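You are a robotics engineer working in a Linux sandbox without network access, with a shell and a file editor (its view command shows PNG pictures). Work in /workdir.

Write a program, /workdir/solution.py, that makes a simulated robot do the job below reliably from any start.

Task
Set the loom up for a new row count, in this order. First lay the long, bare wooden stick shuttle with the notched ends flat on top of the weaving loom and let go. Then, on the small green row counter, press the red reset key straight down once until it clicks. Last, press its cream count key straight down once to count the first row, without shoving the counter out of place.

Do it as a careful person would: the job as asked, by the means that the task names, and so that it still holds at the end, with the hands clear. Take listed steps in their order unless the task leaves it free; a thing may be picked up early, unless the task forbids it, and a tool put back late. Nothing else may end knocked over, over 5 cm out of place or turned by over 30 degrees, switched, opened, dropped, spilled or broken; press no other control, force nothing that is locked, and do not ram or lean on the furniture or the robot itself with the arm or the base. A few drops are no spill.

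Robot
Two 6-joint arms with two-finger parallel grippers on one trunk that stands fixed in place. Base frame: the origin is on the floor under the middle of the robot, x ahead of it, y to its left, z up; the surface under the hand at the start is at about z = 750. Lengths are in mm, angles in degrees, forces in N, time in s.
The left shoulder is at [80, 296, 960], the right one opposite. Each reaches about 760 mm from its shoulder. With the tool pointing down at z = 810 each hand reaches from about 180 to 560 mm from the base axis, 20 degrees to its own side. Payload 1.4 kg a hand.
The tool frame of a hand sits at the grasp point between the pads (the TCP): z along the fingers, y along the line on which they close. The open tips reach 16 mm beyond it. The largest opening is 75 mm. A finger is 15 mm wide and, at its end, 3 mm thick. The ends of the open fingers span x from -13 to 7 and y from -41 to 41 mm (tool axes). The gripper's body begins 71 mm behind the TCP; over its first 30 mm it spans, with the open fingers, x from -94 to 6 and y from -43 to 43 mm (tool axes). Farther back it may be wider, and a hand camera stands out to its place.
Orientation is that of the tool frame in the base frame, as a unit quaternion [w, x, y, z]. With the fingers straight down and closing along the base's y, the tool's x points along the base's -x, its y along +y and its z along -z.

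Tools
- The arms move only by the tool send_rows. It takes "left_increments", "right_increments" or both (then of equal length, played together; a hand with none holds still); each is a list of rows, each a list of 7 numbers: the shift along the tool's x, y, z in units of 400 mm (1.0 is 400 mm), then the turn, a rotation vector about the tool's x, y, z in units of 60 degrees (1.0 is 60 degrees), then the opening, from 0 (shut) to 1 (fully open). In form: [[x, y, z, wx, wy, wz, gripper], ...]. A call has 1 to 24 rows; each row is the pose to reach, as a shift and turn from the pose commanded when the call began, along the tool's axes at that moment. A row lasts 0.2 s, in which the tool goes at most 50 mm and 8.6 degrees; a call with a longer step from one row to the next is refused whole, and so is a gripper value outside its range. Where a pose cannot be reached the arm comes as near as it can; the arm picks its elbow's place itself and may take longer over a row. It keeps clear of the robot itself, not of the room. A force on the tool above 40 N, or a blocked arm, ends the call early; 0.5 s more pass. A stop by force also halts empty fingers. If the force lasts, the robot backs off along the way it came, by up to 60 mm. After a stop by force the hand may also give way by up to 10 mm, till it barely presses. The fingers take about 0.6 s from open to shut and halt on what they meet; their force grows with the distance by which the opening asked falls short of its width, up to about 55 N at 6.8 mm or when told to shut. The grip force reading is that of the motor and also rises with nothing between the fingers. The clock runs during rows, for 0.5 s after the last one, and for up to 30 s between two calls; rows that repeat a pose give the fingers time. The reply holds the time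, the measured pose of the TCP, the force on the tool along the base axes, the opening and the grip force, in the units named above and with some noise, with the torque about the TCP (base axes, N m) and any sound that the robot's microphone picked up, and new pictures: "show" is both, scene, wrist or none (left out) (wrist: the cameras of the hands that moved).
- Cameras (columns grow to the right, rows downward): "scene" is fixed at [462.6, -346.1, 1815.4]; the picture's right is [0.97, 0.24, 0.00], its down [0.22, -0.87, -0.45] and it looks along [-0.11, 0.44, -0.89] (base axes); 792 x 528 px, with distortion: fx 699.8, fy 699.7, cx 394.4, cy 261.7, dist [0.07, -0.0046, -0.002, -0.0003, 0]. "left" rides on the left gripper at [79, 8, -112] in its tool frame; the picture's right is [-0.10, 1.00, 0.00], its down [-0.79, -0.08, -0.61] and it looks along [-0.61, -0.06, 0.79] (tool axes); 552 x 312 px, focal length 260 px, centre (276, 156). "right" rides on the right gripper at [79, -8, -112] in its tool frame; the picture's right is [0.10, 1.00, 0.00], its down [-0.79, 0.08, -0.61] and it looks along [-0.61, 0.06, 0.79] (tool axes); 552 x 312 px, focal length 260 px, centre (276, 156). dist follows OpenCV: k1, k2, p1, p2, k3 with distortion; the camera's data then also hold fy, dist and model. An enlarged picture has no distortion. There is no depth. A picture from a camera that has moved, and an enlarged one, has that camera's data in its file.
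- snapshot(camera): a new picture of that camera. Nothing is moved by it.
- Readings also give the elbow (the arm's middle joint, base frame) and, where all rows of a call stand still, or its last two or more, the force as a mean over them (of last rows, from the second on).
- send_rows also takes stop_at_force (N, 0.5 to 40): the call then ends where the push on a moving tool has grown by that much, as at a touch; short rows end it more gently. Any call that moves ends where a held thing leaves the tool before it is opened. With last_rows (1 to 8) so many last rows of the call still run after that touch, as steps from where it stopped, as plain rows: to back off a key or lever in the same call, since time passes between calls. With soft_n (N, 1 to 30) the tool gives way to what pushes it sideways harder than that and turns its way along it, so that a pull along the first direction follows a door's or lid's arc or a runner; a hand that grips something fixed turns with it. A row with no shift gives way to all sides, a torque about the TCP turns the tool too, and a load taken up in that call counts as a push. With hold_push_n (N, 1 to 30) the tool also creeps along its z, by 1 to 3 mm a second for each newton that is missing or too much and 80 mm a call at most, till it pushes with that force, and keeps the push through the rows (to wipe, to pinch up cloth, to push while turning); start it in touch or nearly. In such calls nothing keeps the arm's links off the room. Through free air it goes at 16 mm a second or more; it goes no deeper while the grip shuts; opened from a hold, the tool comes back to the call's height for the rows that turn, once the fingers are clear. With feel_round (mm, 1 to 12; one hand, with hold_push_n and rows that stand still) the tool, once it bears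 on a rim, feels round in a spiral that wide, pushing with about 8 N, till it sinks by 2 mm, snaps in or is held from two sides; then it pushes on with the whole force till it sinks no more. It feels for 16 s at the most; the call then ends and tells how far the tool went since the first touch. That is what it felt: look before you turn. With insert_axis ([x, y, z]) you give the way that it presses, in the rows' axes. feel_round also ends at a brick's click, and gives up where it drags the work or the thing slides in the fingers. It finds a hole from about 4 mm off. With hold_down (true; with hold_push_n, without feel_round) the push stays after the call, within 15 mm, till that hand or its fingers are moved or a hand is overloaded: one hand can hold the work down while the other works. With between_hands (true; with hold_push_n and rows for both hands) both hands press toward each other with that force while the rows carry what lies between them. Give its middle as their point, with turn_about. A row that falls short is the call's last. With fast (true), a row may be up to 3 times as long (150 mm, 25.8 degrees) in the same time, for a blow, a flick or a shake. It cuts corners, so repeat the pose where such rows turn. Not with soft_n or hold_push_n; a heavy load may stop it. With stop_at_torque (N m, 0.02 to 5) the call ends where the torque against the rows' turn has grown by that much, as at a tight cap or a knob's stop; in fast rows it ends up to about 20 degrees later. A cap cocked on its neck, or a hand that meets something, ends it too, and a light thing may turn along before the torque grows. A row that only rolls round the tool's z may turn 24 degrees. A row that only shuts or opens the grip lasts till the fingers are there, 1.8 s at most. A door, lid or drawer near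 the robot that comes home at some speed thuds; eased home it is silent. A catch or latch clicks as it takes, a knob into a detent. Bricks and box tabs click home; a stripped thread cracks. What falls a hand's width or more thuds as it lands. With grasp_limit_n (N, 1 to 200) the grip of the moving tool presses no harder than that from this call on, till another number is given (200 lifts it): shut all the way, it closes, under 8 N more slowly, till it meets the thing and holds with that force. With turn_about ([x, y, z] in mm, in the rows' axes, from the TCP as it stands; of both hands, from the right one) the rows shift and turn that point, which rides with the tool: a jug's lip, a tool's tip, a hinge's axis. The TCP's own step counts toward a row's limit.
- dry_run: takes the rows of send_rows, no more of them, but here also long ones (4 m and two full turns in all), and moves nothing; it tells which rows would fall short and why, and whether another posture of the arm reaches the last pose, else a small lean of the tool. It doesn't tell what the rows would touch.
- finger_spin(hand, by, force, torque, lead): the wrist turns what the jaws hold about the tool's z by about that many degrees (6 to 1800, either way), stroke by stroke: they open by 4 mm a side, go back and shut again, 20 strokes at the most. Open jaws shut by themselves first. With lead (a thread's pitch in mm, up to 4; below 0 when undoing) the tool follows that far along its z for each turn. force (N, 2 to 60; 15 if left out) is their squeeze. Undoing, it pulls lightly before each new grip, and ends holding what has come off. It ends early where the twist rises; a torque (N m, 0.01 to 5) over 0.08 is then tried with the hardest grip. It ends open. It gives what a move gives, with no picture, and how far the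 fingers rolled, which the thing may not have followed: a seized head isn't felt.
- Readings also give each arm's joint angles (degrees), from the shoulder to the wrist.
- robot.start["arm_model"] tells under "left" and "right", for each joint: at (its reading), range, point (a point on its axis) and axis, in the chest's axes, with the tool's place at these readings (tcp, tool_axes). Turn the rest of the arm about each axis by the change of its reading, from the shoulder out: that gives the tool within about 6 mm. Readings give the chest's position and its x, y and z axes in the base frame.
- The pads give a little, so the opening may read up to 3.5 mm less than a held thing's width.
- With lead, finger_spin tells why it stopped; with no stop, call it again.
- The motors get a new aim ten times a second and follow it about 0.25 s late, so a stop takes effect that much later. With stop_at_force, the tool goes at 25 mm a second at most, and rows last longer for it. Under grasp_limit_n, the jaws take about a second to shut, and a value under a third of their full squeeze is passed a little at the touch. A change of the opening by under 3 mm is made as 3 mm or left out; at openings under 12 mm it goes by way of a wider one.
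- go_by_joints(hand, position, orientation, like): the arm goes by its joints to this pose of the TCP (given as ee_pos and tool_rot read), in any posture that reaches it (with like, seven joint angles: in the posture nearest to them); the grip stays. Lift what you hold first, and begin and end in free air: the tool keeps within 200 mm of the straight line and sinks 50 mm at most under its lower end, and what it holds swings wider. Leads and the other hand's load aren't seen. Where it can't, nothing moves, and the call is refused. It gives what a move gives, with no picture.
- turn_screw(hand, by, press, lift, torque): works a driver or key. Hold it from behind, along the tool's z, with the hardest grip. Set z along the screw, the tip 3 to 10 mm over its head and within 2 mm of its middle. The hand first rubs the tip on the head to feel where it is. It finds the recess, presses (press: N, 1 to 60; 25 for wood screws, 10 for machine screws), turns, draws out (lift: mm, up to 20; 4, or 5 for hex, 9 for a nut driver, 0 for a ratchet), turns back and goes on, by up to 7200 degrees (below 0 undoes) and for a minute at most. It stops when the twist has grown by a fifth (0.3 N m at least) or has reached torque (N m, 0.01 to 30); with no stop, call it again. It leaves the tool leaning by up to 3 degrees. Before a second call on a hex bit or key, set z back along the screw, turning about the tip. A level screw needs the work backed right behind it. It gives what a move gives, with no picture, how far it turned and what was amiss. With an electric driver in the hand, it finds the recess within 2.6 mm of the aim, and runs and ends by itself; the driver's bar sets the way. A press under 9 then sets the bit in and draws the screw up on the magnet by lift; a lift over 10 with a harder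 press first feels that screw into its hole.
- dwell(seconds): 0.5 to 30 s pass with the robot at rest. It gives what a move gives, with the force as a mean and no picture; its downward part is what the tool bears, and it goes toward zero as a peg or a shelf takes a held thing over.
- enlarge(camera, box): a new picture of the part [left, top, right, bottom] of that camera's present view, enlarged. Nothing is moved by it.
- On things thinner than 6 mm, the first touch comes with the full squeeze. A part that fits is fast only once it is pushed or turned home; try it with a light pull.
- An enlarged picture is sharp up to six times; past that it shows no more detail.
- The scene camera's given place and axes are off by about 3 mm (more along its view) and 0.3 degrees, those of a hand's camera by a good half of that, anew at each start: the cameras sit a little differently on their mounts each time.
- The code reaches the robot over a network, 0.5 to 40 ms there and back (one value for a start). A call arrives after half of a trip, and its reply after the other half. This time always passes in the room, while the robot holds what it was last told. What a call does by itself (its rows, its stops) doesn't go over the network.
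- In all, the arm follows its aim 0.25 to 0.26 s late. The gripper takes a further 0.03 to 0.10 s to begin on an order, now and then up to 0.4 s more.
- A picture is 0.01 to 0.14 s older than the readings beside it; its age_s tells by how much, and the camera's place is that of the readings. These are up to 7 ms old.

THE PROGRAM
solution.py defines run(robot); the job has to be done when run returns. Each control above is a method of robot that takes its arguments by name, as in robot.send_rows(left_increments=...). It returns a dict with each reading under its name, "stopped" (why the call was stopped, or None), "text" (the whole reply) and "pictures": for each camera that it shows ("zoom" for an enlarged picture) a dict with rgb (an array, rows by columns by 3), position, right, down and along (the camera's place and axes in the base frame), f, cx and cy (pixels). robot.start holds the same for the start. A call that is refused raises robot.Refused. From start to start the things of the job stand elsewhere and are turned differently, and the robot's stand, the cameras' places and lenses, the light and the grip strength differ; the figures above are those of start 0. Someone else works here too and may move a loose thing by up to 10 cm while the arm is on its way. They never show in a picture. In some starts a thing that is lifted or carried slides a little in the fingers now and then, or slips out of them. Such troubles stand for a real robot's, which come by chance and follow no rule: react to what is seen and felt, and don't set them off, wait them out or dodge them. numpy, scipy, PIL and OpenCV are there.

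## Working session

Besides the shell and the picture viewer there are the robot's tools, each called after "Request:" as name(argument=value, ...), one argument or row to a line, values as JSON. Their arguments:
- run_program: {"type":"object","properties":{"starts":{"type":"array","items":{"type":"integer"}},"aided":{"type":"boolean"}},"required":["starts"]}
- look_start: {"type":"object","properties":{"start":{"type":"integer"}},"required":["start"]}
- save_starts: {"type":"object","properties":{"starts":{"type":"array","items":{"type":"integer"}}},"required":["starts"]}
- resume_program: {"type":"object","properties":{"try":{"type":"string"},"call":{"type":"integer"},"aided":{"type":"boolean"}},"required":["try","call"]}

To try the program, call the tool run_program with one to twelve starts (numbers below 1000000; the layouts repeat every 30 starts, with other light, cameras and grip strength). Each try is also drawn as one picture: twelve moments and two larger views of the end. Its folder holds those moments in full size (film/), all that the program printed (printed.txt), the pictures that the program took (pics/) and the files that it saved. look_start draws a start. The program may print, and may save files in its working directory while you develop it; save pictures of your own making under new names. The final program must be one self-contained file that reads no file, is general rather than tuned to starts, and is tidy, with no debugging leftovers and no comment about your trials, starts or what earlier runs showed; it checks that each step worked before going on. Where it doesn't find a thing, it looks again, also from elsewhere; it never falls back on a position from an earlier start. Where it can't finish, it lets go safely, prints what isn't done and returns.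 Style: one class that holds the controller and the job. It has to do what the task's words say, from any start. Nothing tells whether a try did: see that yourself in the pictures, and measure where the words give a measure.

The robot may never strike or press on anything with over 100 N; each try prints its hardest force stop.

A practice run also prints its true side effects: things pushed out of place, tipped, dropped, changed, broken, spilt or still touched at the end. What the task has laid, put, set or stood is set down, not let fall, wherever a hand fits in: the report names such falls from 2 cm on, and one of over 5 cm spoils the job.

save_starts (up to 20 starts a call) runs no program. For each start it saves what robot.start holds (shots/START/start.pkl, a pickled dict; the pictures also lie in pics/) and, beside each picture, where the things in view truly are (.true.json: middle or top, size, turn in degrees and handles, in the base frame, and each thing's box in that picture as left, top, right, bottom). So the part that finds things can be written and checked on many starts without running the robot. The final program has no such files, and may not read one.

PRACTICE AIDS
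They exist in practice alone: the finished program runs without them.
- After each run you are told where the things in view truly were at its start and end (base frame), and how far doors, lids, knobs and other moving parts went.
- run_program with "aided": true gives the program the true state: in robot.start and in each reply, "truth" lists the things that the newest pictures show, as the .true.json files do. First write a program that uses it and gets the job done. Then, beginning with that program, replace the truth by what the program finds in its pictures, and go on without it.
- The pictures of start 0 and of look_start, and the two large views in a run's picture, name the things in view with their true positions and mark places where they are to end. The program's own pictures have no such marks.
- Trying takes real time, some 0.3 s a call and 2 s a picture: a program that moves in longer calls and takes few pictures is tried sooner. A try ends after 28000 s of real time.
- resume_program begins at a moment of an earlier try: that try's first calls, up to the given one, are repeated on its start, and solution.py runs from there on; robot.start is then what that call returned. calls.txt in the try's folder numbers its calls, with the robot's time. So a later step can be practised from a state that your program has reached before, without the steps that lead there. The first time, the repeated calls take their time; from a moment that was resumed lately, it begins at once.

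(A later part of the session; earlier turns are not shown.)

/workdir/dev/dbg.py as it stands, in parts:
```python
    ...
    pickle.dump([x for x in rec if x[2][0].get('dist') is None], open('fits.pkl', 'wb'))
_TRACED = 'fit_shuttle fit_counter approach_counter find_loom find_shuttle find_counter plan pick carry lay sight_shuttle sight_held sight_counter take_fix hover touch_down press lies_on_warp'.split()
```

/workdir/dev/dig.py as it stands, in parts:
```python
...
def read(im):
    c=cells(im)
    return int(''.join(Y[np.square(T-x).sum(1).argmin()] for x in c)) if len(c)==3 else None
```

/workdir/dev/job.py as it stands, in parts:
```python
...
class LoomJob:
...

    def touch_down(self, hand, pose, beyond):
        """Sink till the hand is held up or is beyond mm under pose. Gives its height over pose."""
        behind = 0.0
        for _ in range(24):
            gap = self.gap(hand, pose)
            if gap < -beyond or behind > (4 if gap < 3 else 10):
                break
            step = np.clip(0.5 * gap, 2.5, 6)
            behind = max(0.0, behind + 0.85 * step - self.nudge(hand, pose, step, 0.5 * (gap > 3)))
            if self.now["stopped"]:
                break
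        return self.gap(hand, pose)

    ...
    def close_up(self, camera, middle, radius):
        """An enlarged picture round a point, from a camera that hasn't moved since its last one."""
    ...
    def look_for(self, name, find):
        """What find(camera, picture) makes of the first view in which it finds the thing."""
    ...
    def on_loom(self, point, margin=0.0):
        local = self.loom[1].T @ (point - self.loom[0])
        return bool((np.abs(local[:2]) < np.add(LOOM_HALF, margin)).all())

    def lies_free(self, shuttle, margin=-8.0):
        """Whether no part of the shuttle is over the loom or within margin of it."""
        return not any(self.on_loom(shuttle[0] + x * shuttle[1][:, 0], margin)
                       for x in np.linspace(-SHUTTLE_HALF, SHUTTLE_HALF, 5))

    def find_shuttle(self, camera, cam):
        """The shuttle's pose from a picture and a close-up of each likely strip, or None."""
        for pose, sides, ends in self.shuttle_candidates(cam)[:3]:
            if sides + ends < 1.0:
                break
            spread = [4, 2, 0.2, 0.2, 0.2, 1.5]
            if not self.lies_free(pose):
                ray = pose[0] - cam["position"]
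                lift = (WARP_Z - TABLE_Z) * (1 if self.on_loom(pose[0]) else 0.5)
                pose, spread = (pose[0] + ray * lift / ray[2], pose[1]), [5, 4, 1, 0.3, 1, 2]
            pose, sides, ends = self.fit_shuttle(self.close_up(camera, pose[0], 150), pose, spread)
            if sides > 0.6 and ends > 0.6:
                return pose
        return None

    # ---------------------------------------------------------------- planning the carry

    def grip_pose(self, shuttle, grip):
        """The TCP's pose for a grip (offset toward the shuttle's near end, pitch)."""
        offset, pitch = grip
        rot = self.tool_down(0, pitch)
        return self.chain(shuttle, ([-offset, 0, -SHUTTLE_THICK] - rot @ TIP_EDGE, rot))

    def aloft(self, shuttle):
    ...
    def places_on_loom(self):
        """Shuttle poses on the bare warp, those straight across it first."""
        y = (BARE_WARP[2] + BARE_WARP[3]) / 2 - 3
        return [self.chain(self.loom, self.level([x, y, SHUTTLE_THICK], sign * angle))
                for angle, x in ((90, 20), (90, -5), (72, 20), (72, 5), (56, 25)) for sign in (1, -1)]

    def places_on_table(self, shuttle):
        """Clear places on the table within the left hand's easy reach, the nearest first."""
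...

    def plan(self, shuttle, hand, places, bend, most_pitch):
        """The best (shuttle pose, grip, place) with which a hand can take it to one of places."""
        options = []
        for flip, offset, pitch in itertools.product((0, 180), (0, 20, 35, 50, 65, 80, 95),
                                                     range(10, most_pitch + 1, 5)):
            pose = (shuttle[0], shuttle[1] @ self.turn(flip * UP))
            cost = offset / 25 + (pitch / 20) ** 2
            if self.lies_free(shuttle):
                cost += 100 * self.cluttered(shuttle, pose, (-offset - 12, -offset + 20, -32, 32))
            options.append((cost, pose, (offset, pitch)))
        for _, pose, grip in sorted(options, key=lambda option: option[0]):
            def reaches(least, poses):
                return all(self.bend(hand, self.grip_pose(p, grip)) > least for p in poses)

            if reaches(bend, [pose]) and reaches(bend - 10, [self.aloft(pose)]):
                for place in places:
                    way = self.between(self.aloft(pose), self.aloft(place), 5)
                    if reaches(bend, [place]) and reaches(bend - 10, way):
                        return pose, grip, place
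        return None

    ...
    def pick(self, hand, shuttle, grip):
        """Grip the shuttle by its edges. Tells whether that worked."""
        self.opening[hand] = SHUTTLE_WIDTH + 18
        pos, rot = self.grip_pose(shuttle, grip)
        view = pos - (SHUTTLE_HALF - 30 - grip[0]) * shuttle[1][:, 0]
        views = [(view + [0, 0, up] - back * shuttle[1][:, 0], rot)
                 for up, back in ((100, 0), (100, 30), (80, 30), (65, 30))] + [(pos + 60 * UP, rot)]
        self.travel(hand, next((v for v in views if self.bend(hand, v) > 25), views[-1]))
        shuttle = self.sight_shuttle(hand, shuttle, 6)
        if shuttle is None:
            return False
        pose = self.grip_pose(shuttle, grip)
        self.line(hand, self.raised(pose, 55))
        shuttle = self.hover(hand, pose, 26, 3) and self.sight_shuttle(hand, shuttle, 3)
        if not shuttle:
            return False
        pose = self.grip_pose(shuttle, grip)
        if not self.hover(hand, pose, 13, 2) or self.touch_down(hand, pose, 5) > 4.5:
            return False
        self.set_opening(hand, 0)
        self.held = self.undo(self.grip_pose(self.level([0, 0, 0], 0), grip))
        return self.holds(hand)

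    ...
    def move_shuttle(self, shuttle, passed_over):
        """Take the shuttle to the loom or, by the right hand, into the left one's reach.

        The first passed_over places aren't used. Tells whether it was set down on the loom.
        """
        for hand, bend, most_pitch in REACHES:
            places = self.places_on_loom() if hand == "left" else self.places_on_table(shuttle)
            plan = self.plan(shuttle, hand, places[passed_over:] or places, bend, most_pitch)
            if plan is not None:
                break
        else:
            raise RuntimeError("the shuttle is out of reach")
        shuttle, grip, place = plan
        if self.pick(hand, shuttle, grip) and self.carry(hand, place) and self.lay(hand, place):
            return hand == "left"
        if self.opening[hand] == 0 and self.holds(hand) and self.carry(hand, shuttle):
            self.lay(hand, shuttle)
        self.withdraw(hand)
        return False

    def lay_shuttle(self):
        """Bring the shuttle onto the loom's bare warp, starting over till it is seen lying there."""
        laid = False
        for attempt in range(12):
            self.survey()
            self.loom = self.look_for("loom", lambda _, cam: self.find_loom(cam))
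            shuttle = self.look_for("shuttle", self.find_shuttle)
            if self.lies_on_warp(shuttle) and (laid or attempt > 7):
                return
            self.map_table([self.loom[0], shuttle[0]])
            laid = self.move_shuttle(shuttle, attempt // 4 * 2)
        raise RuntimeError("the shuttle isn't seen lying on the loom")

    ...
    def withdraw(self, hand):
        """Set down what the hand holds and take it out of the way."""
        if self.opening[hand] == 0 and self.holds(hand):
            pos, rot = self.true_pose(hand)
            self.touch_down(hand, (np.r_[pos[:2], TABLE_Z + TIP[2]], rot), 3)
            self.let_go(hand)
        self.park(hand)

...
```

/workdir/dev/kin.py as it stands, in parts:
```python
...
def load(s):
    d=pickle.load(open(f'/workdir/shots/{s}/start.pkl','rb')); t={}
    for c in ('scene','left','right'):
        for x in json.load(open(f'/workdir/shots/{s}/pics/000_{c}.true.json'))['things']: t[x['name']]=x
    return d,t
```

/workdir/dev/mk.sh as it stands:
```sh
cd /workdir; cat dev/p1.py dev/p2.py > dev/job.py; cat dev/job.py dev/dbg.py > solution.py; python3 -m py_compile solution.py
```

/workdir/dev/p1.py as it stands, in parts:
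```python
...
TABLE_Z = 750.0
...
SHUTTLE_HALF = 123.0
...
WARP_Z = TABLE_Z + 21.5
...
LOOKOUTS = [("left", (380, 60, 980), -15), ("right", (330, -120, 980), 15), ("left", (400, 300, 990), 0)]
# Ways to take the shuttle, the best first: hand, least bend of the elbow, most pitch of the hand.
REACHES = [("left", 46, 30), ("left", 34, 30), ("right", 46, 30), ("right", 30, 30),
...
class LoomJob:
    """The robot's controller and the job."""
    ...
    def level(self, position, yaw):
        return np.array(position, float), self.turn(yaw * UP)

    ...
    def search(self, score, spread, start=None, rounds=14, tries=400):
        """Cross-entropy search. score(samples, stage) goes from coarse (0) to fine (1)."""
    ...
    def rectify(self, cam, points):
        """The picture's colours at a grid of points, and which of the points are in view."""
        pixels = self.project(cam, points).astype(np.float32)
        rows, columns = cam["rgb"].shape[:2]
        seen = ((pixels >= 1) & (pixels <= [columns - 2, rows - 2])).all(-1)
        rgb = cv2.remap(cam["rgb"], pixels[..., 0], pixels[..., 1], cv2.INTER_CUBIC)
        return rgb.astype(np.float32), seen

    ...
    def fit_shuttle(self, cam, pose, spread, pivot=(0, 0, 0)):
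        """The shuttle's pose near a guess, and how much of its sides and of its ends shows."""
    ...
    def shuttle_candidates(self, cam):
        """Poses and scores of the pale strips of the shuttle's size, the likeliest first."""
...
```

```bash
cd /workdir; cut -c1-260 runs/017_start51/trace.txt | sed -n 20,175p
```

```text
    #12 t36.3 l n1 [508.3, -44.8, 795.2] F[-0.6, 0.3, 0.9] w46.0  
    #13 t37.0 l n1 [507.4, -44.1, 792.2] F[0.1, -0.4, 0.8] w46.0  
hover (left ([504.5, -58.5, 766.6] R[-168.9, 30.0, 180.0]) 26) -> True [0.0s]
    #14 snapshot left [([597.0, -35.0, 753.0], -169.0, 0)]
take_fix (left) -> True [1.3s]
   fix [-6.1, -13.6, 3.5, -0.5, -2.7, -0.6]
sight_shuttle (left ([600.9, -39.6, 757.0] R[11.1, 0.0, 0.0]) 3) -> ([595.7, -40.8, 757.0] R[11.1, 0.0, 0.0]) [1.8s]
    #15 t39.7 l n2 [505.1, -44.5, 783.4] F[-5.5, 5.4, 1.3] w46.0  
    #16 t40.5 l n1 [505.6, -46.2, 782.0] F[-5.5, 5.0, 1.8] w46.0  
    #17 t41.2 l n1 [504.3, -44.9, 777.1] F[1.5, 0.3, 1.0] w46.0  
hover (left ([499.3, -59.8, 766.6] R[-168.9, 30.0, -180.0]) 13) -> True [0.0s]
    #18 t41.9 l n1 [505.1, -46.0, 773.8] F[0.7, -0.7, 1.5] w46.0  
    #19 t42.6 l n1 [504.6, -45.4, 768.4] F[4.1, -2.6, 0.6] w46.0  
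    #20 t43.3 l n1 [503.9, -44.9, 765.4] F[0.7, -1.1, 2.9] w46.2  
    #21 t44.1 l n1 [503.8, -44.8, 765.2] F[1.7, -2.3, 3.7] w46.0  
    #22 t44.8 l n1 [503.8, -44.8, 765.1] F[0.2, -0.6, 3.5] w46.0  
    #23 t45.5 l n1 [503.7, -44.8, 765.0] F[0.2, -0.4, 5.3] w46.0  
touch_down (left ([499.3, -59.8, 766.6] R[-168.9, 30.0, -180.0]) 5) -> 0.28 [0.1s]
    #24 t47.0 l n4 [505.2, -45.7, 765.2] F[-1.3, 1.9, 2.6] w26.2  ['left_mean force: [-1.9, 2.64, 3.39]', 'right_mean force: [0.86, -0.62, -0.03]']
pick (left ([597.0, -38.9, 757.0] R[10.3, 0.0, -0.0]) (95 30)) -> True [4.6s]
    #25 t48.8 l n6 [500.8, -41.6, 820.9] F[8.1, -6.0, -0.7] w27.5  
    #26 t49.9 l n2 [507.0, -46.5, 838.3] F[2.8, -2.5, -0.8] w0.0 stopped in row 1 (left hand): the held thing left the tool; the commanded pose is now the measured one ['stopped in row 1 (left hand): the held thing left the tool; the commanded pose is now the 
carry (left ([523.0, 249.3, 778.5] R[74.9, 0.0, 0.0])) -> False [0.1s]
    #27 t50.8 l n2 [498.0, -38.8, 857.2] F[3.1, -1.6, -1.2] w0.0  
    #28 t51.5 l n1 [498.5, -40.1, 872.2] F[-3.4, 2.9, -1.2] w0.0  
    #29 t56.2 l n20 [226.2, 543.8, 959.2] F[3.6, 2.5, 0.4] w0.0  
    #30 snapshot scene [([587.0, -30.0, 753.0], -169.0, 0)]
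find_loom () -> ([500.1, 241.3, 771.5] R[-15.1, 0.0, 0.0]) [1.5s]
    #31 enlarge scene [([587.0, -30.0, 753.0], -169.0, 0)]
find_shuttle (scene) -> ([587.1, -34.2, 757.0] R[10.8, 0.0, -0.0]) [5.5s]
lies_on_warp (([587.1, -34.2, 757.0] R[10.8, 0.0, -0.0])) -> False [0.0s]
    #32 enlarge scene [([587.0, -30.0, 753.0], -169.0, 0)]
    #33 enlarge scene [([587.0, -30.0, 753.0], -169.0, 0)]
plan  -> (([587.1, -34.2, 757.0] R[10.8, 0.0, -0.0]) (95 30) ([522.9, 249.2, 778.5] R[74.9, 0.0, 0.0])) [1.7s]
    #34 t71.0 l n19 [493.2, -44.3, 875.4] F[4.3, -4.0, -0.3] w46.4  
    #35 snapshot left [([587.0, -30.0, 753.0], -169.0, 0)]
take_fix (left) -> True [1.4s]
   fix [-8.7, -12.9, 2.2, -0.4, -2.1, -0.9]
sight_shuttle (left ([587.1, -34.2, 757.0] R[10.8, 0.0, -0.0]) 6) -> ([595.2, -34.9, 757.0] R[11.3, 0.0, 0.0]) [1.8s]
    #36 t74.0 l n2 [502.3, -42.4, 823.3] F[-9.0, 8.2, 0.2] w46.4  
    #37 t75.1 l n3 [505.5, -41.9, 806.2] F[-6.5, 4.2, 1.4] w46.4  
    #38 t76.0 l n2 [505.7, -40.6, 795.6] F[1.9, -1.8, 0.6] w46.4  
    #39 t76.7 l n1 [505.5, -40.5, 794.3] F[1.1, -2.2, 1.7] w46.4  
    #40 t77.4 l n1 [503.9, -38.9, 788.2] F[-0.6, 0.4, 0.3] w46.4  
hover (left ([498.9, -54.1, 766.6] R[-168.7, 30.0, -180.0]) 26) -> True [0.1s]
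    #41 snapshot left [([587.0, -30.0, 753.0], -169.0, 0)]
take_fix (left) -> True [1.3s]
   fix [-5.6, -13.8, 2.7, -0.8, -2.7, -1.0]
sight_shuttle (left ([595.2, -34.9, 757.0] R[11.3, 0.0, 0.0]) 3) -> ([586.8, -36.2, 757.0] R[11.3, 0.0, 0.0]) [1.7s]
    #42 t80.1 l n2 [499.4, -38.3, 777.4] F[7.6, -7.2, -1.5] w46.4  
    #43 t80.8 l n1 [496.5, -38.0, 771.9] F[3.7, -3.0, -0.3] w46.4  
    #44 t81.5 l n1 [495.8, -40.6, 771.7] F[9.7, -8.4, -2.4] w46.4  
hover (left ([490.5, -55.5, 766.6] R[-168.7, 30.0, -180.0]) 13) -> True [0.0s]
    #45 t82.3 l n1 [495.1, -40.0, 766.8] F[2.5, -1.6, -1.0] w46.4  
    #46 t83.0 l n1 [495.2, -40.4, 766.8] F[0.9, -0.8, -0.3] w46.4  
    #47 t83.7 l n1 [497.0, -42.0, 766.8] F[-3.4, 3.2, 0.0] w46.4  
touch_down (left ([490.5, -55.5, 766.6] R[-168.7, 30.0, -180.0]) 5) -> 2.34 [0.0s]
    #48 t85.6 l n4 [496.9, -42.1, 767.5] F[0.7, -0.7, 0.4] w26.2  ['left_mean force: [1.02, -0.22, 0.28]', 'right_mean force: [-0.02, 0.13, -0.05]']
pick (left ([587.1, -34.2, 757.0] R[10.8, 0.0, -0.0]) (95 30)) -> True [3.9s]
    #49 t87.5 l n6 [487.4, -36.2, 821.8] F[-2.6, 4.5, -4.6] w26.2  
    #50 t88.4 l n2 [498.6, -43.7, 852.6] F[-0.4, 1.0, -2.3] w26.2  
    #51 snapshot left [([582.0, -30.0, 807.0], -168.0, 20)]
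sight_held (left) -> None [0.4s]
   held ([-60.7, 0.0, 82.9] R[180.0, -50.5, 180.0])
    #52 t90.7 l n7 [492.7, 10.3, 845.3] F[5.6, -7.7, -1.0] w26.2  
    #53 snapshot left [([572.0, 59.0, 835.0], -147.0, 3)]
sight_held (left) -> None [0.4s]
   held ([-60.7, 0.0, 82.9] R[180.0, -50.5, 180.0])
    #54 t92.6 l n5 [485.8, 83.1, 846.2] F[1.9, -1.8, 0.7] w26.2  
    #55 snapshot left [([541.0, 155.0, 832.0], -126.0, 3)]
sight_held (left) -> None [0.4s]
   held ([-60.7, 0.0, 82.9] R[180.0, -50.5, 180.0])
    #56 t94.6 l n5 [497.3, 163.5, 838.6] F[-9.4, 8.1, -0.5] w26.2  
carry (left ([522.9, 249.2, 778.5] R[74.9, 0.0, 0.0])) -> True [1.2s]
    #57 snapshot left [([521.0, 253.0, 822.0], -105.0, 2)]
sight_held (left) -> None [0.3s]
   held ([-52.3, 0.0, 89.7] R[180.0, -57.3, 180.0])
    #58 t96.1 l n3 [497.3, 162.7, 817.1] F[1.1, 0.7, -0.5] w26.2  
    #59 t97.0 l n2 [497.2, 162.8, 805.9] F[-5.1, 4.3, 0.6] w26.2  
    #60 t97.7 l n1 [499.5, 161.9, 803.6] F[-1.6, 2.3, 0.8] w26.2  
    #61 t98.5 l n1 [498.9, 162.3, 800.9] F[-4.1, 3.6, 0.4] w26.2  
hover (left ([495.9, 149.0, 782.9] R[-105.1, 57.3, -180.0]) 18) -> True [0.1s]
    #62 snapshot left [([522.0, 256.0, 794.0], -104.0, 5)]
sight_held (left) -> None [0.3s]
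   held ([-52.3, 0.0, 89.7] R[180.0, -57.3, 180.0])
    #63 t99.4 l n1 [497.0, 163.3, 794.4] F[0.6, 0.3, -0.3] w26.2  
    #64 t100.2 l n1 [496.9, 163.3, 794.3] F[-0.2, 1.1, 1.3] w26.2  ['left hand out of reach, approached as far as the arm can: row 1 (row 1: joint 6 at its end (1 is at the shoulder); short by 4.0 mm and 1.0 degrees)']
    #65 t100.9 l n1 [497.0, 162.9, 792.7] F[-3.2, 3.7, 1.1] w26.2  
hover (left ([495.9, 149.0, 782.9] R[-105.1, 57.3, -180.0]) 9) -> True [0.0s]
    #66 t101.6 l n1 [497.3, 162.7, 788.3] F[-5.8, 4.4, 1.6] w26.2  
    #67 t102.4 l n1 [497.4, 162.7, 784.8] F[-10.4, 8.8, 1.7] w26.2  
    #68 t103.2 l n1 [497.4, 163.2, 783.8] F[-5.2, 4.9, 1.1] w26.2  
    #69 t103.9 l n1 [497.3, 163.1, 782.9] F[-2.8, 1.9, 2.1] w26.2  
    #70 t104.6 l n1 [497.6, 163.7, 781.4] F[-4.4, 2.7, 1.5] w26.2  
    #71 t105.3 l n1 [497.7, 163.7, 780.8] F[-5.0, 4.5, 3.7] w26.2  
touch_down (left ([495.9, 149.0, 782.9] R[-105.1, 57.3, -180.0]) 6) -> -1.58 [0.1s]
    #72 t106.9 l n4 [497.5, 163.6, 775.3] F[-4.5, 2.7, 1.9] w50.2  ['left_mean force: [-3.94, 3.15, 1.59]', 'right_mean force: [0.06, -0.14, -0.01]']
    #73 t108.6 l n4 [494.2, 165.3, 796.5] F[-0.4, 0.6, -1.7] w50.2  ['left hand out of reach, approached as far as the arm can: row 4 (row 4: joint 4, 6 at its end (1 is at the shoulder); short by 10.0 mm and 0.0 degrees)']
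    #74 t109.7 l n3 [495.6, 164.8, 812.7] F[0.7, -1.4, -2.1] w50.2  ['left hand out of reach, approached as far as the arm can: row 3 (row 3: joint 4, 6 at its end (1 is at the shoulder); short by 9.0 mm and 0.0 degrees)']
lay (left ([522.9, 249.2, 778.5] R[74.9, 0.0, 0.0])) -> True [1.2s]
    #75 t110.9 l n3 [496.5, 164.4, 824.5] F[5.4, -2.9, -0.8] w50.2  ['left hand out of reach, approached as far as the arm can: row 1 (row 1: joint 4, 6 at its end (1 is at the shoulder); short by 9.0 mm and 0.0 degrees)']
    #76 t111.6 l n2 [493.9, 166.9, 834.8] F[-2.3, 0.9, -1.2] w50.2  ['left hand out of reach, approached as far as the arm can: row 1 (row 1: joint 4, 6 at its end (1 is at the shoulder); short by 12.0 mm and 1.0 degrees)']
    #77 t112.4 l n2 [492.1, 167.6, 839.6] F[1.1, -0.4, -1.8] w50.2  ['left hand out of reach, approached as far as the arm can: row 1 (row 1: joint 4, 6 at its end (1 is at the shoulder); short by 10.0 mm and 1.0 degrees)']
    #78 t115.8 l n14 [230.0, 546.6, 962.3] F[2.4, 2.4, 1.2] w50.2  
    #79 snapshot scene [([522.0, 255.0, 774.0], -105.0, 1)]
find_loom () -> ([500.0, 241.3, 771.5] R[-15.1, 0.0, 0.0]) [1.6s]
    #80 enlarge scene [([522.0, 255.0, 774.0], -105.0, 1)]
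    #81 enlarge scene [([522.0, 255.0, 774.0], -105.0, 1)]
find_shuttle (scene) -> None [5.6s]
    #82 enlarge scene [([522.0, 255.0, 774.0], -105.0, 1)]
find_shuttle (scene) -> None [4.6s]
    #83 enlarge scene [([522.0, 255.0, 774.0], -105.0, 1)]
    #84 enlarge scene [([522.0, 255.0, 774.0], -105.0, 1)]
find_shuttle (scene) -> None [5.3s]
    #85 enlarge scene [([522.0, 255.0, 774.0], -105.0, 1)]
    #86 enlarge scene [([522.0, 255.0, 774.0], -105.0, 1)]
    #87 enlarge scene [([522.0, 255.0, 774.0], -105.0, 1)]
find_shuttle (scene) -> None [5.8s]
    #88 enlarge scene [([522.0, 255.0, 774.0], -105.0, 1)]
    #89 enlarge scene [([522.0, 255.0, 774.0], -105.0, 1)]
find_shuttle (scene) -> None [4.9s]
    #90 t148.2 l n14 [378.1, 68.3, 983.0] F[-5.8, 5.0, -3.5] w50.2  
    #91 snapshot left [([522.0, 255.0, 774.0], -105.0, 1)]
take_fix (left) -> True [1.0s]
   fix [-4.9, -8.8, 4.4, -0.9, -3.0, -0.8]
find_shuttle (left) -> None [5.7s]
    #92 t158.5 l n14 [227.2, 542.2, 959.7] F[2.0, 2.6, 1.4] w50.2  
    #93 snapshot scene [([522.0, 255.0, 774.0], -105.0, 1)]
    #94 enlarge scene [([522.0, 255.0, 774.0], -105.0, 1)]
    #95 enlarge scene [([522.0, 255.0, 774.0], -105.0, 1)]
find_shuttle (scene) -> None [8.4s]
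    #96 t170.0 r n12 [330.2, -119.2, 978.4] F[1.8, 1.1, 0.3] w75.0  
    #97 snapshot right [([522.0, 255.0, 774.0], -105.0, 1)]
take_fix (right) -> True [2.5s]
   fix [-0.6, -4.2, 0.5, 0.8, -0.5, -2.1]
find_shuttle (right) -> None [6.6s]
    #98 t182.1 r n12 [230.9, -537.1, 957.9] F[-2.2, 3.3, -1.7] w75.0  
    #99 snapshot scene [([522.0, 255.0, 774.0], -105.0, 1)]
    #100 enlarge scene [([522.0, 255.0, 774.0], -105.0, 1)]
    #101 enlarge scene [([522.0, 255.0, 774.0], -105.0, 1)]
find_shuttle (scene) -> None [6.0s]
    #102 t190.4 l n8 [398.0, 306.1, 985.5] F[0.9, 0.1, -1.1] w50.2  
    #103 snapshot left [([522.0, 255.0, 774.0], -105.0, 1)]
take_fix (left) -> False [2.3s]
    #104 enlarge left [([522.0, 255.0, 774.0], -105.0, 1)]
find_shuttle (left) -> ([520.6, 244.1, 778.3] R[76.1, -0.7, -0.1]) [5.1s]
    #105 t200.2 l n8 [226.6, 536.6, 959.9] F[-0.6, -1.3, -0.8] w50.2  
    #106 snapshot scene [([522.0, 255.0, 774.0], -105.0, 1)]
lies_on_warp (([520.6, 244.1, 778.3] R[76.1, -0.7, -0.1])) -> True [0.0s]
    #107 snapshot scene [([522.0, 255.0, 774.0], -105.0, 1)]
find_counter ((120 920 -520 620)) -> ([288.9, -82.3, 767.0] R[-1.3, -0.0, 0.0]) [1.7s]
    #108 enlarge scene [([522.0, 255.0, 774.0], -105.0, 1)]
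    #109 t206.4 r n13 [287.1, -102.5, 872.1] F[2.1, 2.3, 0.9] w0.0  
    #110 snapshot right [([522.0, 255.0, 774.0], -105.0, 1)]
take_fix (right) -> True [1.9s]
   fix [-1.1, -1.2, -2.7, -0.3, -1.0, -2.6]
```

View /workdir/runs/017_start51/film.png

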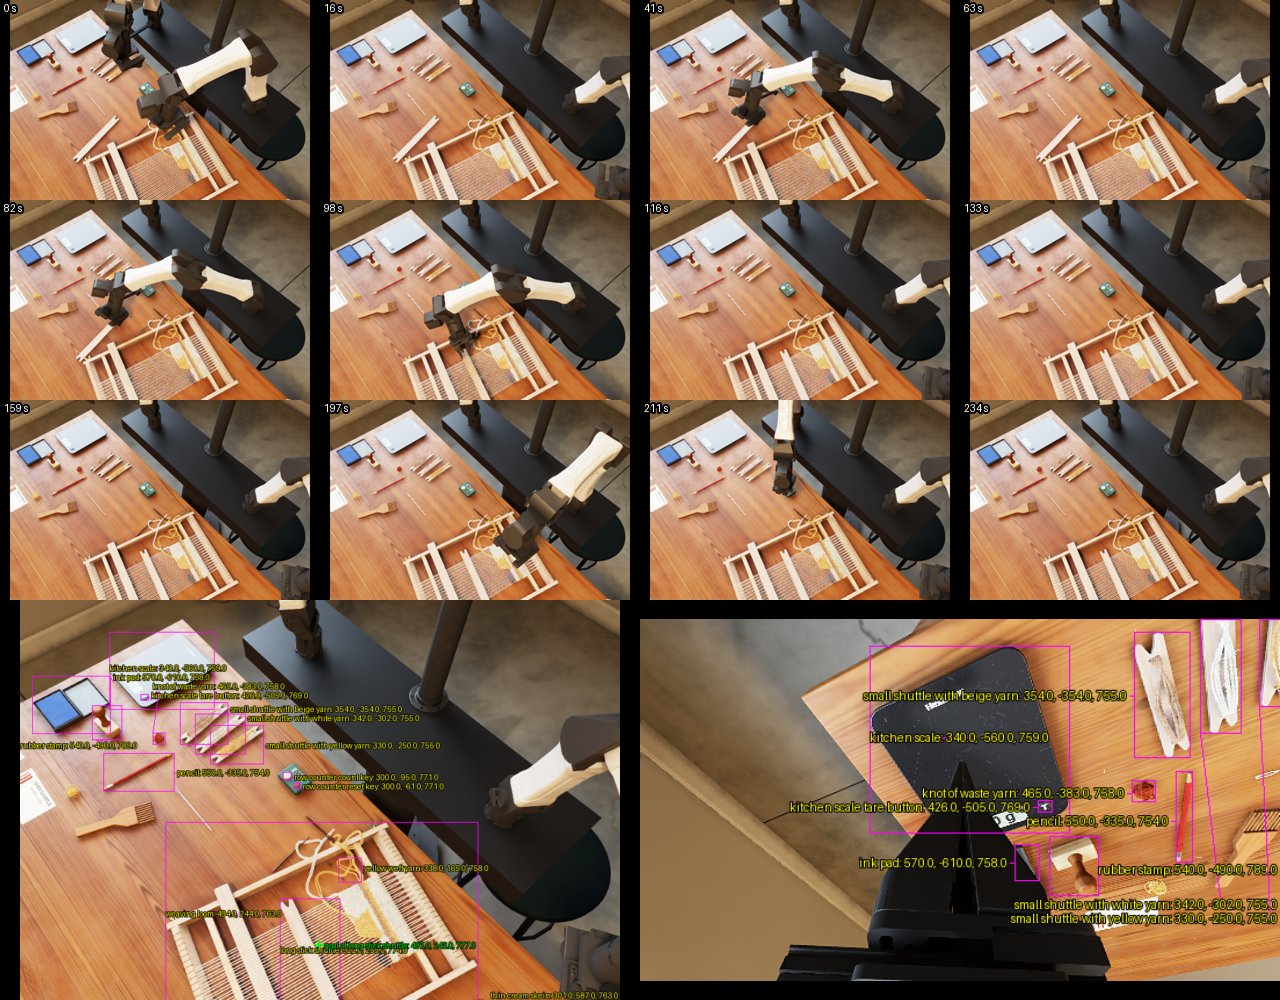

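```bash
cd /workdir; python3 - <<'E'
import glob,re
rows=[]
for f in sorted(glob.glob('runs/0*_start*/trace.txt')):
    L=open(f).read().split('\n')
    cur=None
    for l in L:
        m=re.match(r'pick \((\w+) .*\((\d+) (\d+)\)\) -> (\w+)',l)
        if m and m.group(4)=='True':
            cur=dict(f=f.split('/')[1],hand=m.group(1),off=int(m.group(2)),p=int(m.group(3)),tilt=0,slip=False,td=td); rows.append(cur)
        m=re.match(r'touch_down .* -> ([-\d.]+)',l)
        if m: td=float(m.group(1))
        if cur:
            m=re.search(r'snapshot (left|right) \[\(\[.*\], [-\d.]+, (\d+)\)',l)
            if m: cur['tilt']=max(cur['tilt'],int(m.group(2)))
            if 'left the tool' in l: cur['slip']=True
            if l.startswith('lay ') or l.startswith('find_loom'): cur=None
for r in sorted(rows,key=lambda r:(r['off'],r['p'])): print(r['f'],r['hand'][0],r['off'],r['p'],'td',r['td'],'tilt',r['tilt'],'SLIP' if r['slip'] else '')
E
```

```text
016_start21 l 0 0 td 1.2 tilt 4 
016_start46 l 0 10 td -2.37 tilt 1 
017_start6 l 0 10 td -0.18 tilt 1 
010_start2 l 0 25 td -0.27 tilt 7 
016_start28 l 0 25 td -0.82 tilt 3 
016_start44 l 0 25 td -1.93 tilt 3 
016_start21 r 0 30 td 2.16 tilt 1 
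017_start22 l 0 30 td 0.26 tilt 2 
017_start52 l 0 30 td 2.25 tilt 3 
016_start35 l 20 30 td -0.97 tilt 2 
017_start24 l 20 30 td 2.72 tilt 1 
016_start52 l 35 0 td 2.99 tilt 10 
010_start22 l 35 30 td -1.14 tilt 3 
010_start27 l 35 30 td 2.17 tilt 4 
016_start35 l 35 30 td -0.76 tilt 0 SLIP
010_start6 l 50 25 td -0.05 tilt 2 
017_start3 l 50 30 td -0.09 tilt 2 
010_start0 l 65 25 td -2.23 tilt 3 
017_start22 r 65 25 td -0.59 tilt 1 
017_start52 r 65 25 td 1.3 tilt 1 
016_start38 l 65 30 td 0.77 tilt 1 
016_start33 l 92 25 td 0.55 tilt 1 
016_start52 r 92 30 td 2.7 tilt 2 
017_start3 l 95 25 td 0.25 tilt 0 SLIP
017_start21 l 95 30 td -0.44 tilt 2 
017_start51 l 95 30 td 0.28 tilt 0 SLIP
017_start51 l 95 30 td 2.34 tilt 20 
```

```bash
cd /workdir; grep -n "find_shuttle" -B3 runs/017_start6/trace.txt | cut -c1-200 | tail -14; sed -n 20,40p runs/017_start3/trace.txt | cut -c1-200; cat dev/t7.py; cat dev/v.py
```

```text
3-    #3 snapshot scene [([415.0, -51.0, 753.0], 10.0, 0)]
4-find_loom () -> ([450.6, 243.6, 771.5] R[-14.1, 0.0, 0.0]) [2.3s]
5-    #4 enlarge scene [([415.0, -51.0, 753.0], 10.0, 0)]
6:find_shuttle (scene) -> ([420.0, -50.0, 757.0] R[10.2, -0.0, -0.0]) [7.1s]
--
81-    #52 t73.9 l n10 [234.7, 540.5, 963.8] F[-0.1, -0.2, -0.6] w50.3  
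82-    #53 snapshot scene [([468.0, 246.0, 774.0], 77.0, 1)]
83-find_loom () -> ([450.4, 243.7, 771.5] R[-14.0, 0.0, 0.0]) [2.1s]
84:find_shuttle (scene) -> None [6.4s]
85-    #54 enlarge scene [([468.0, 246.0, 774.0], 77.0, 1)]
86-    #55 enlarge scene [([468.0, 246.0, 774.0], 77.0, 1)]
87:find_shuttle (scene) -> ([471.6, 246.6, 778.8] R[76.9, -0.4, -0.0]) [4.8s]
    #13 t34.9 l n1 [521.0, -29.3, 789.3] F[-2.4, -0.1, 1.3] w45.9  
hover (left ([521.2, -26.9, 766.8] R[171.0, 25.0, -180.0]) 26) -> True [0.0s]
    #14 snapshot left [([616.0, -43.0, 753.0], 171.0, 0)]
take_fix (left) -> True [1.2s]
   fix [0.1, 3.1, -0.3, 2.7, -1.9, -5.3]
sight_shuttle (left ([616.7, -42.1, 757.0] R[-9.0, 0.0, 0.0]) 3) -> ([615.7, -41.9, 757.0] R[-8.7, 0.0, 0.0]) [1.5s]
    #15 t37.1 l n1 [520.4, -30.0, 786.1] F[2.1, -1.3, 0.4] w45.9  
    #16 t37.9 l n1 [521.5, -31.0, 786.2] F[4.6, -4.5, 1.4] w45.9  
    #17 t38.6 l n1 [520.0, -29.5, 780.6] F[-13.0, 9.1, 0.6] w45.9  
hover (left ([520.0, -27.2, 766.8] R[171.3, 25.0, -180.0]) 13) -> True [0.0s]
    #18 t39.5 l n1 [521.2, -31.1, 778.2] F[6.4, -4.4, 0.5] w45.9  
    #19 t40.2 l n1 [520.7, -30.1, 771.9] F[-3.2, 2.7, 2.6] w45.9  
    #20 t41.0 l n1 [519.3, -29.6, 768.9] F[0.5, 1.0, 1.1] w45.9  
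    #21 t41.8 l n1 [520.1, -30.4, 768.0] F[3.9, -3.7, 1.6] w45.9  
    #22 t42.5 l n1 [519.6, -30.8, 767.6] F[-2.3, 2.2, 3.4] w45.9  
    #23 t43.2 l n1 [519.6, -30.8, 767.7] F[-3.8, 2.7, 3.9] w45.9  
touch_down (left ([520.0, -27.2, 766.8] R[171.3, 25.0, -180.0]) 5) -> 0.25 [0.1s]
    #24 t44.8 l n4 [520.8, -30.8, 767.9] F[-3.3, 2.4, 3.4] w26.3  ['left_mean force: [-4.14, 2.87, 3.47]', 'right_mean force: [1.71, -1.94, 0.41]']
pick (left ([616.6, -41.7, 757.0] R[-9.2, 0.0, 0.0]) (95 25)) -> True [4.1s]
    #25 t46.6 l n6 [516.7, -26.1, 822.3] F[-3.9, 2.7, -2.9] w26.3  
    #26 t47.7 l n2 [519.3, -29.6, 850.3] F[-8.7, 7.1, -3.2] w26.3  
from v import *
from job import *
import time
class Rb: pass
ims=[]
for run in ('016_start52','016_start21','016_start28','016_start46','016_start33','016_start44'):
    L=pickle.load(open(f'/workdir/runs/{run}/log.pkl','rb')); P=[list(r['pictures'].values())[0] for r in L[1:] if r.get('pictures')]
    rb=Rb(); rb.start=L[0]; j=LoomJob(rb); it=iter(P[1:4]); j.latest['scene']=P[0]; j.close_up=lambda *a: next(it)
    j.loom=j.find_loom(P[0]); sh=j.find_shuttle('scene',P[0]); j.map_table([0,0])
    t=time.time(); pl=j.places_on_table(sh); print(run,sh[0].round(),[(p[0][:2].tolist(),round(j.heading(p[1]))) for p in pl[:3]],len(pl),time.time()-t)
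    ims.append(np.uint8(j.bare_map)[80:680,250:750]*255)
sheet(ims,3)
from lib import *
from PIL import Image
import sys
def sheet(ims,n,name='/workdir/dev/v.png'):
    h=max(i.shape[0] for i in ims); w=max(i.shape[1] for i in ims)
    W=np.zeros((h*((len(ims)+n-1)//n),w*n,3),np.uint8)
    for k,i in enumerate(ims):
        if i.ndim==2: i=np.dstack([i]*3)
        W[k//n*h:k//n*h+i.shape[0],k%n*w:k%n*w+i.shape[1]]=np.clip(i,0,255)
    Image.fromarray(W).save(name)
def pics(run):
    L=pickle.load(open(f'/workdir/runs/{run}/log.pkl','rb'))
    return [(r,c,p) for r in L[int('arm_model' in L[0]):] for c,p in (r.get('pictures') or {}).items()]
def ortho(c,x0,x1,y0,y1,z,res=1.,img=None):
    X,Y=np.meshgrid(np.arange(x0,x1,res),np.arange(y0,y1,res),indexing='ij')
    P=np.dstack([X,Y,np.full_like(X,z)]); u=project(c,P).astype(np.float32)
    u[((P-c['position'])@c['along'])<1]=-10
    return cv2.remap(c['rgb'] if img is None else img,u[...,0]-.5,u[...,1]-.5,cv2.INTER_CUBIC)
def patch(c,ctr,yaw,a,b,res,z):
    U,V=np.meshgrid(np.arange(-a,a,res),np.arange(-b,b,res)); cs,sn=np.cos(np.radians(yaw)),np.sin(np.radians(yaw))
    u=project(c,np.dstack([ctr[0]+cs*U+sn*V,ctr[1]+sn*U-cs*V,np.full_like(U,z)])).astype(np.float32)
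    return cv2.remap(c['rgb'],u[...,0]-.5,u[...,1]-.5,cv2.INTER_CUBIC)
```

```bash
cd /workdir; python3 - <<'E'
s=open('dev/p2.py').read()
a=s.index('    def find_shuttle(self, camera, cam):'); b=s.index('    # ---------------------------------------------------------------- planning the carry')
s=s[:a]+'''    def confirm_shuttle(self, camera, guess):
        """The shuttle's pose from a close-up round a guess, or None. One end may be out of view."""
        spread = [4, 2, 0.2, 0.2, 0.2, 1.5] if self.lies_free(guess) else [5, 4, 1, 0.3, 1, 2]
        zoom = self.close_up(camera, guess[0], 150)
        pose, sides, ends = self.fit_shuttle(zoom, guess, spread)
        tips = pose[0] + np.outer([-SHUTTLE_HALF, SHUTTLE_HALF], pose[1][:, 0])
        whole = self.rectify(zoom, tips[None])[1].all()
        return pose if sides > 0.6 and ends > (0.6 if whole else 0.4) else None

    def find_shuttle(self, camera, cam):
        """The shuttle's pose from a picture and a close-up of each likely strip, or None."""
        for pose, sides, ends in self.shuttle_candidates(cam)[:3]:
            if sides + ends < 1.0:
                break
            if not self.lies_free(pose):
                ray = pose[0] - cam["position"]
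                lift = (WARP_Z - TABLE_Z) * (1 if self.on_loom(pose[0]) else 0.5)
                pose = pose[0] + ray * lift / ray[2], pose[1]
            pose = self.confirm_shuttle(camera, pose)
            if pose:
                return pose
        return None

'''+s[b:]
s=s.replace('''    def touch_down(self, hand, pose, beyond):
        """Sink till the hand is held up or is beyond mm under pose. Gives its height over pose."""''','''    def touch_down(self, hand, pose, beyond, lag=4.0):
        """Sink till the hand lags behind or is beyond mm under pose. Gives its height over pose."""''')
s=s.replace("behind > (4 if gap < 3 else 10)","behind > (lag if gap < 3 else 10)")
s=s.replace("self.touch_down(hand, pose, 5) > 4.5","self.touch_down(hand, pose, 5, 8) > 4.5")
s=s.replace('''    def plan(self, shuttle, hand, places, bend, most_pitch):''','''    def plan(self, shuttle, hand, places, bend, most_offset, most_pitch):''')
s=s.replace('''itertools.product((0, 180), (0, 20, 35, 50, 65, 80, 95),
                                                     range(10, most_pitch + 1, 5)):''','''itertools.product((0, 180), range(0, most_offset + 1, 16),
                                                     range(10, most_pitch + 1, 5)):''')
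s=s.replace('''        The first passed_over places aren't used. Tells whether it was set down on the loom.
        """
        for hand, bend, most_pitch in REACHES:''','''        The first passed_over places aren't used. Gives the place where it was set down, or None.
        """
        for hand, *limits in REACHES:''')
s=s.replace("places[passed_over:] or places, bend, most_pitch)","places[passed_over:] or places, *limits)")
s=s.replace('''            return hand == "left"
''','''            return place
''')
s=s.replace('''        self.withdraw(hand)
        return False

    def lay_shuttle''','''        self.withdraw(hand)
        return None

    def lay_shuttle''')
s=s.replace('''        laid = False
        for attempt in range(12):''','''        laid = None
        for attempt in range(12):''')
s=s.replace('''            shuttle = self.look_for("shuttle", self.find_shuttle)
''','''            shuttle = (laid and self.confirm_shuttle("scene", laid)
                       or self.look_for("shuttle", self.find_shuttle))
''')
open('dev/p2.py','w').write(s)
s=open('dev/p1.py').read()
a=s.index('# Ways to take the shuttle'); b=s.index('CARRY_Z')
s=s[:a]+'''# Ways to take the shuttle, the best first: the hand, the least bend of its elbow, the grip's
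# greatest offset from the shuttle's middle and its greatest pitch.
REACHES = [("left", 46, 64, 30), ("right", 46, 64, 30), ("left", 34, 80, 30), ("right", 34, 80, 30),
           ("right", 30, 96, 30), ("right", 20, 96, 40), ("left", 20, 96, 40)]
'''+s[b:]
open('dev/p1.py','w').write(s)
E
sed -i "s/find_loom find_shuttle find_counter/find_loom find_shuttle confirm_shuttle find_counter/" dev/dbg.py; sh dev/mk.sh
cat > dev/t8.py <<'E'
from v import *
from job import *
import json,glob,collections
class Rb: pass
# planner statistics over layouts and random displacements
rng=np.random.default_rng(int(sys.argv[1])); out=[]
for st in range(int(sys.argv[1]),30,6):
    S=pickle.load(open(f'/workdir/shots/{st}/start.pkl','rb')); rb=Rb(); rb.start=S; j=LoomJob(rb)
    T=json.load(open(glob.glob(f'/workdir/shots/{st}/**/*scene.true.json',recursive=True)[0]))
    T=T if isinstance(T,list) else T.get('things') or T.get('truth')
    sh=[t for t in T if 'long stick' in t['name']][0]; lo=[t for t in T if t['name']=='weaving loom'][0]
    j.loom=j.level([lo['centre'][0]+6,lo['centre'][1],WARP_Z],-14); j.cluttered=lambda *a:0.0
    res=[]
    for k in range(5):
        d=np.zeros(2) if k==0 else rng.uniform(50,100)*np.array([np.cos(a:=rng.uniform(0,6.3)),np.sin(a)])
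        s=j.level([*(np.array(sh['centre'][:2])+d),757],sh['yaw']+(k>0)*rng.uniform(-15,15))
        if not j.lies_free(s,10): continue
        for n,(hand,*lim) in enumerate(REACHES):
            pl=j.plan(s,hand,j.places_on_loom() if hand=='left' else j.places_on_table(s),*lim)
            if pl: break
        res.append(f"{s[0][:2].round().astype(int).tolist()}:{n}{hand[0]}{pl[1] if pl else 'NONE'}")
    print(st,*res,flush=True)
E
cd dev; nproc; for i in 0 1 2 3 4 5; do OMP_NUM_THREADS=1 python3 t8.py $i > /tmp/t8_$i.txt 2>&1 & done; wait; cat /tmp/t8_*.txt | sort -n
```

```text
2
0 [574, -32]:0l(64, 25) [635, -16]:0l(64, 30) [652, -78]:1r(64, 25) [491, -56]:0l(0, 30) [665, -30]:3r(64, 30)
1 [591, -47]:0l(64, 30) [533, -17]:0l(16, 25) [524, -69]:0l(0, 30) [506, -69]:0l(16, 25)
2 [535, 17]:0l(0, 25) [561, -42]:0l(16, 30) [525, -62]:0l(0, 30) [527, 69]:0l(0, 15) [581, 80]:0l(0, 25)
3 [616, -43]:1r(64, 25) [636, -101]:1r(48, 25) [566, -21]:0l(32, 25) [611, -101]:1r(16, 30) [547, -51]:0l(16, 30)
4 [566, 3]:0l(0, 30) [641, -7]:0l(64, 30) [508, 59]:0l(0, 15) [607, -39]:0l(64, 30) [472, 16]:0l(0, 10)
5 [566, -25]:0l(64, 25) [476, -34]:0l(0, 20) [527, 10]:0l(0, 25) [616, -9]:1r(32, 30)
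6 [415, -51]:0l(0, 10) [391, 22]:0l(0, 10) [451, -15]:0l(0, 10) [354, -106]:0l(0, 10)
7 [509, -38]:0l(16, 25) [446, -20]:0l(0, 10) [529, 29]:0l(0, 20) [606, -60]:1r(0, 30)
8 [531, -53]:0l(64, 30) [484, -106]:1r(0, 10) [465, 0]:0l(0, 10) [464, -58]:0l(0, 30)
9 [525, -47]:0l(0, 30) [609, -69]:1r(16, 30) [499, -125]:0l(64, 25) [575, -55]:0l(64, 25) [577, -88]:1r(0, 25)
10 [446, -58]:0l(0, 20) [526, -87]:1r(0, 15) [389, -58]:0l(0, 10)
11 [456, -39]:0l(0, 15) [510, -117]:0l(64, 30) [424, -106]:0l(0, 25) [434, -87]:0l(0, 25)
12 [574, -57]:0l(48, 30) [536, -148]:1r(0, 10) [509, -3]:0l(0, 20) [489, -71]:0l(0, 25) [632, -104]:1r(16, 30)
13 [507, -33]:0l(16, 25) [440, -92]:0l(16, 30) [456, -43]:0l(0, 20)
14 [502, -40]:0l(0, 25) [568, 13]:0l(16, 25) [548, -79]:1r(0, 20) [446, -113]:0l(16, 25) [439, -83]:0l(0, 25)
15 [533, -53]:0l(0, 30) [620, -36]:1r(48, 30) [591, -16]:0l(32, 30) [530, -118]:0l(64, 30)
16 [433, -33]:0l(0, 10) [375, 46]:0l(0, 10) [386, -93]:0l(0, 10) [400, -100]:0l(0, 20)
17 [505, -58]:0l(0, 30) [572, -125]:1r(0, 20) [590, -57]:1r(16, 25) [526, 11]:0l(0, 25) [468, 24]:0l(0, 10)
18 [490, -56]:0l(0, 25) [455, 15]:0l(0, 10) [438, -14]:0l(0, 10) [447, -99]:0l(0, 25) [512, -145]:0l(64, 30)
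19 [519, -38]:0l(16, 25) [569, -103]:1r(0, 20) [553, -91]:1r(0, 20) [521, -114]:0l(64, 30) [483, -122]:1r(0, 10)
20 [480, 11]:0l(0, 15) [409, -52]:0l(0, 10) [454, -59]:0l(0, 20) [496, 85]:0l(0, 10) [465, -39]:0l(0, 20)
21 [597, -35]:1r(32, 25) [548, -112]:1r(0, 15) [528, -27]:0l(16, 25)
22 [636, -55]:1r(48, 30) [648, -139]:1r(32, 30) [588, 0]:0l(16, 30) [696, -68]:3r(80, 30) [632, -124]:1r(48, 25)
23 [508, -45]:0l(16, 25) [531, -114]:0l(48, 30) [529, -107]:0l(64, 30) [514, 30]:0l(0, 15) [591, 5]:0l(64, 25)
24 [560, -48]:0l(16, 30) [532, -3]:0l(0, 25) [582, -117]:1r(0, 25) [516, -19]:0l(0, 25) [513, -75]:0l(16, 25)
25 [523, 19]:0l(0, 20) [584, -51]:1r(16, 25) [512, 92]:0l(0, 10) [509, -62]:0l(0, 30)
26 [476, -40]:0l(0, 20) [407, 20]:0l(0, 10) [485, -119]:0l(16, 30) [504, 13]:0l(0, 20) [537, 12]:0l(0, 25)
27 [553, -42]:1r(0, 25) [598, -88]:1r(16, 25) [473, -79]:1r(0, 10)
28 [450, -83]:0l(0, 25) [484, -152]:1r(0, 10) [410, -27]:0l(0, 10) [379, -83]:0l(0, 10) [374, -25]:0l(0, 10)
29 [429, -33]:0l(0, 10) [350, 24]:0l(0, 10) [396, -110]:0l(0, 20) [391, -81]:0l(0, 10)
```

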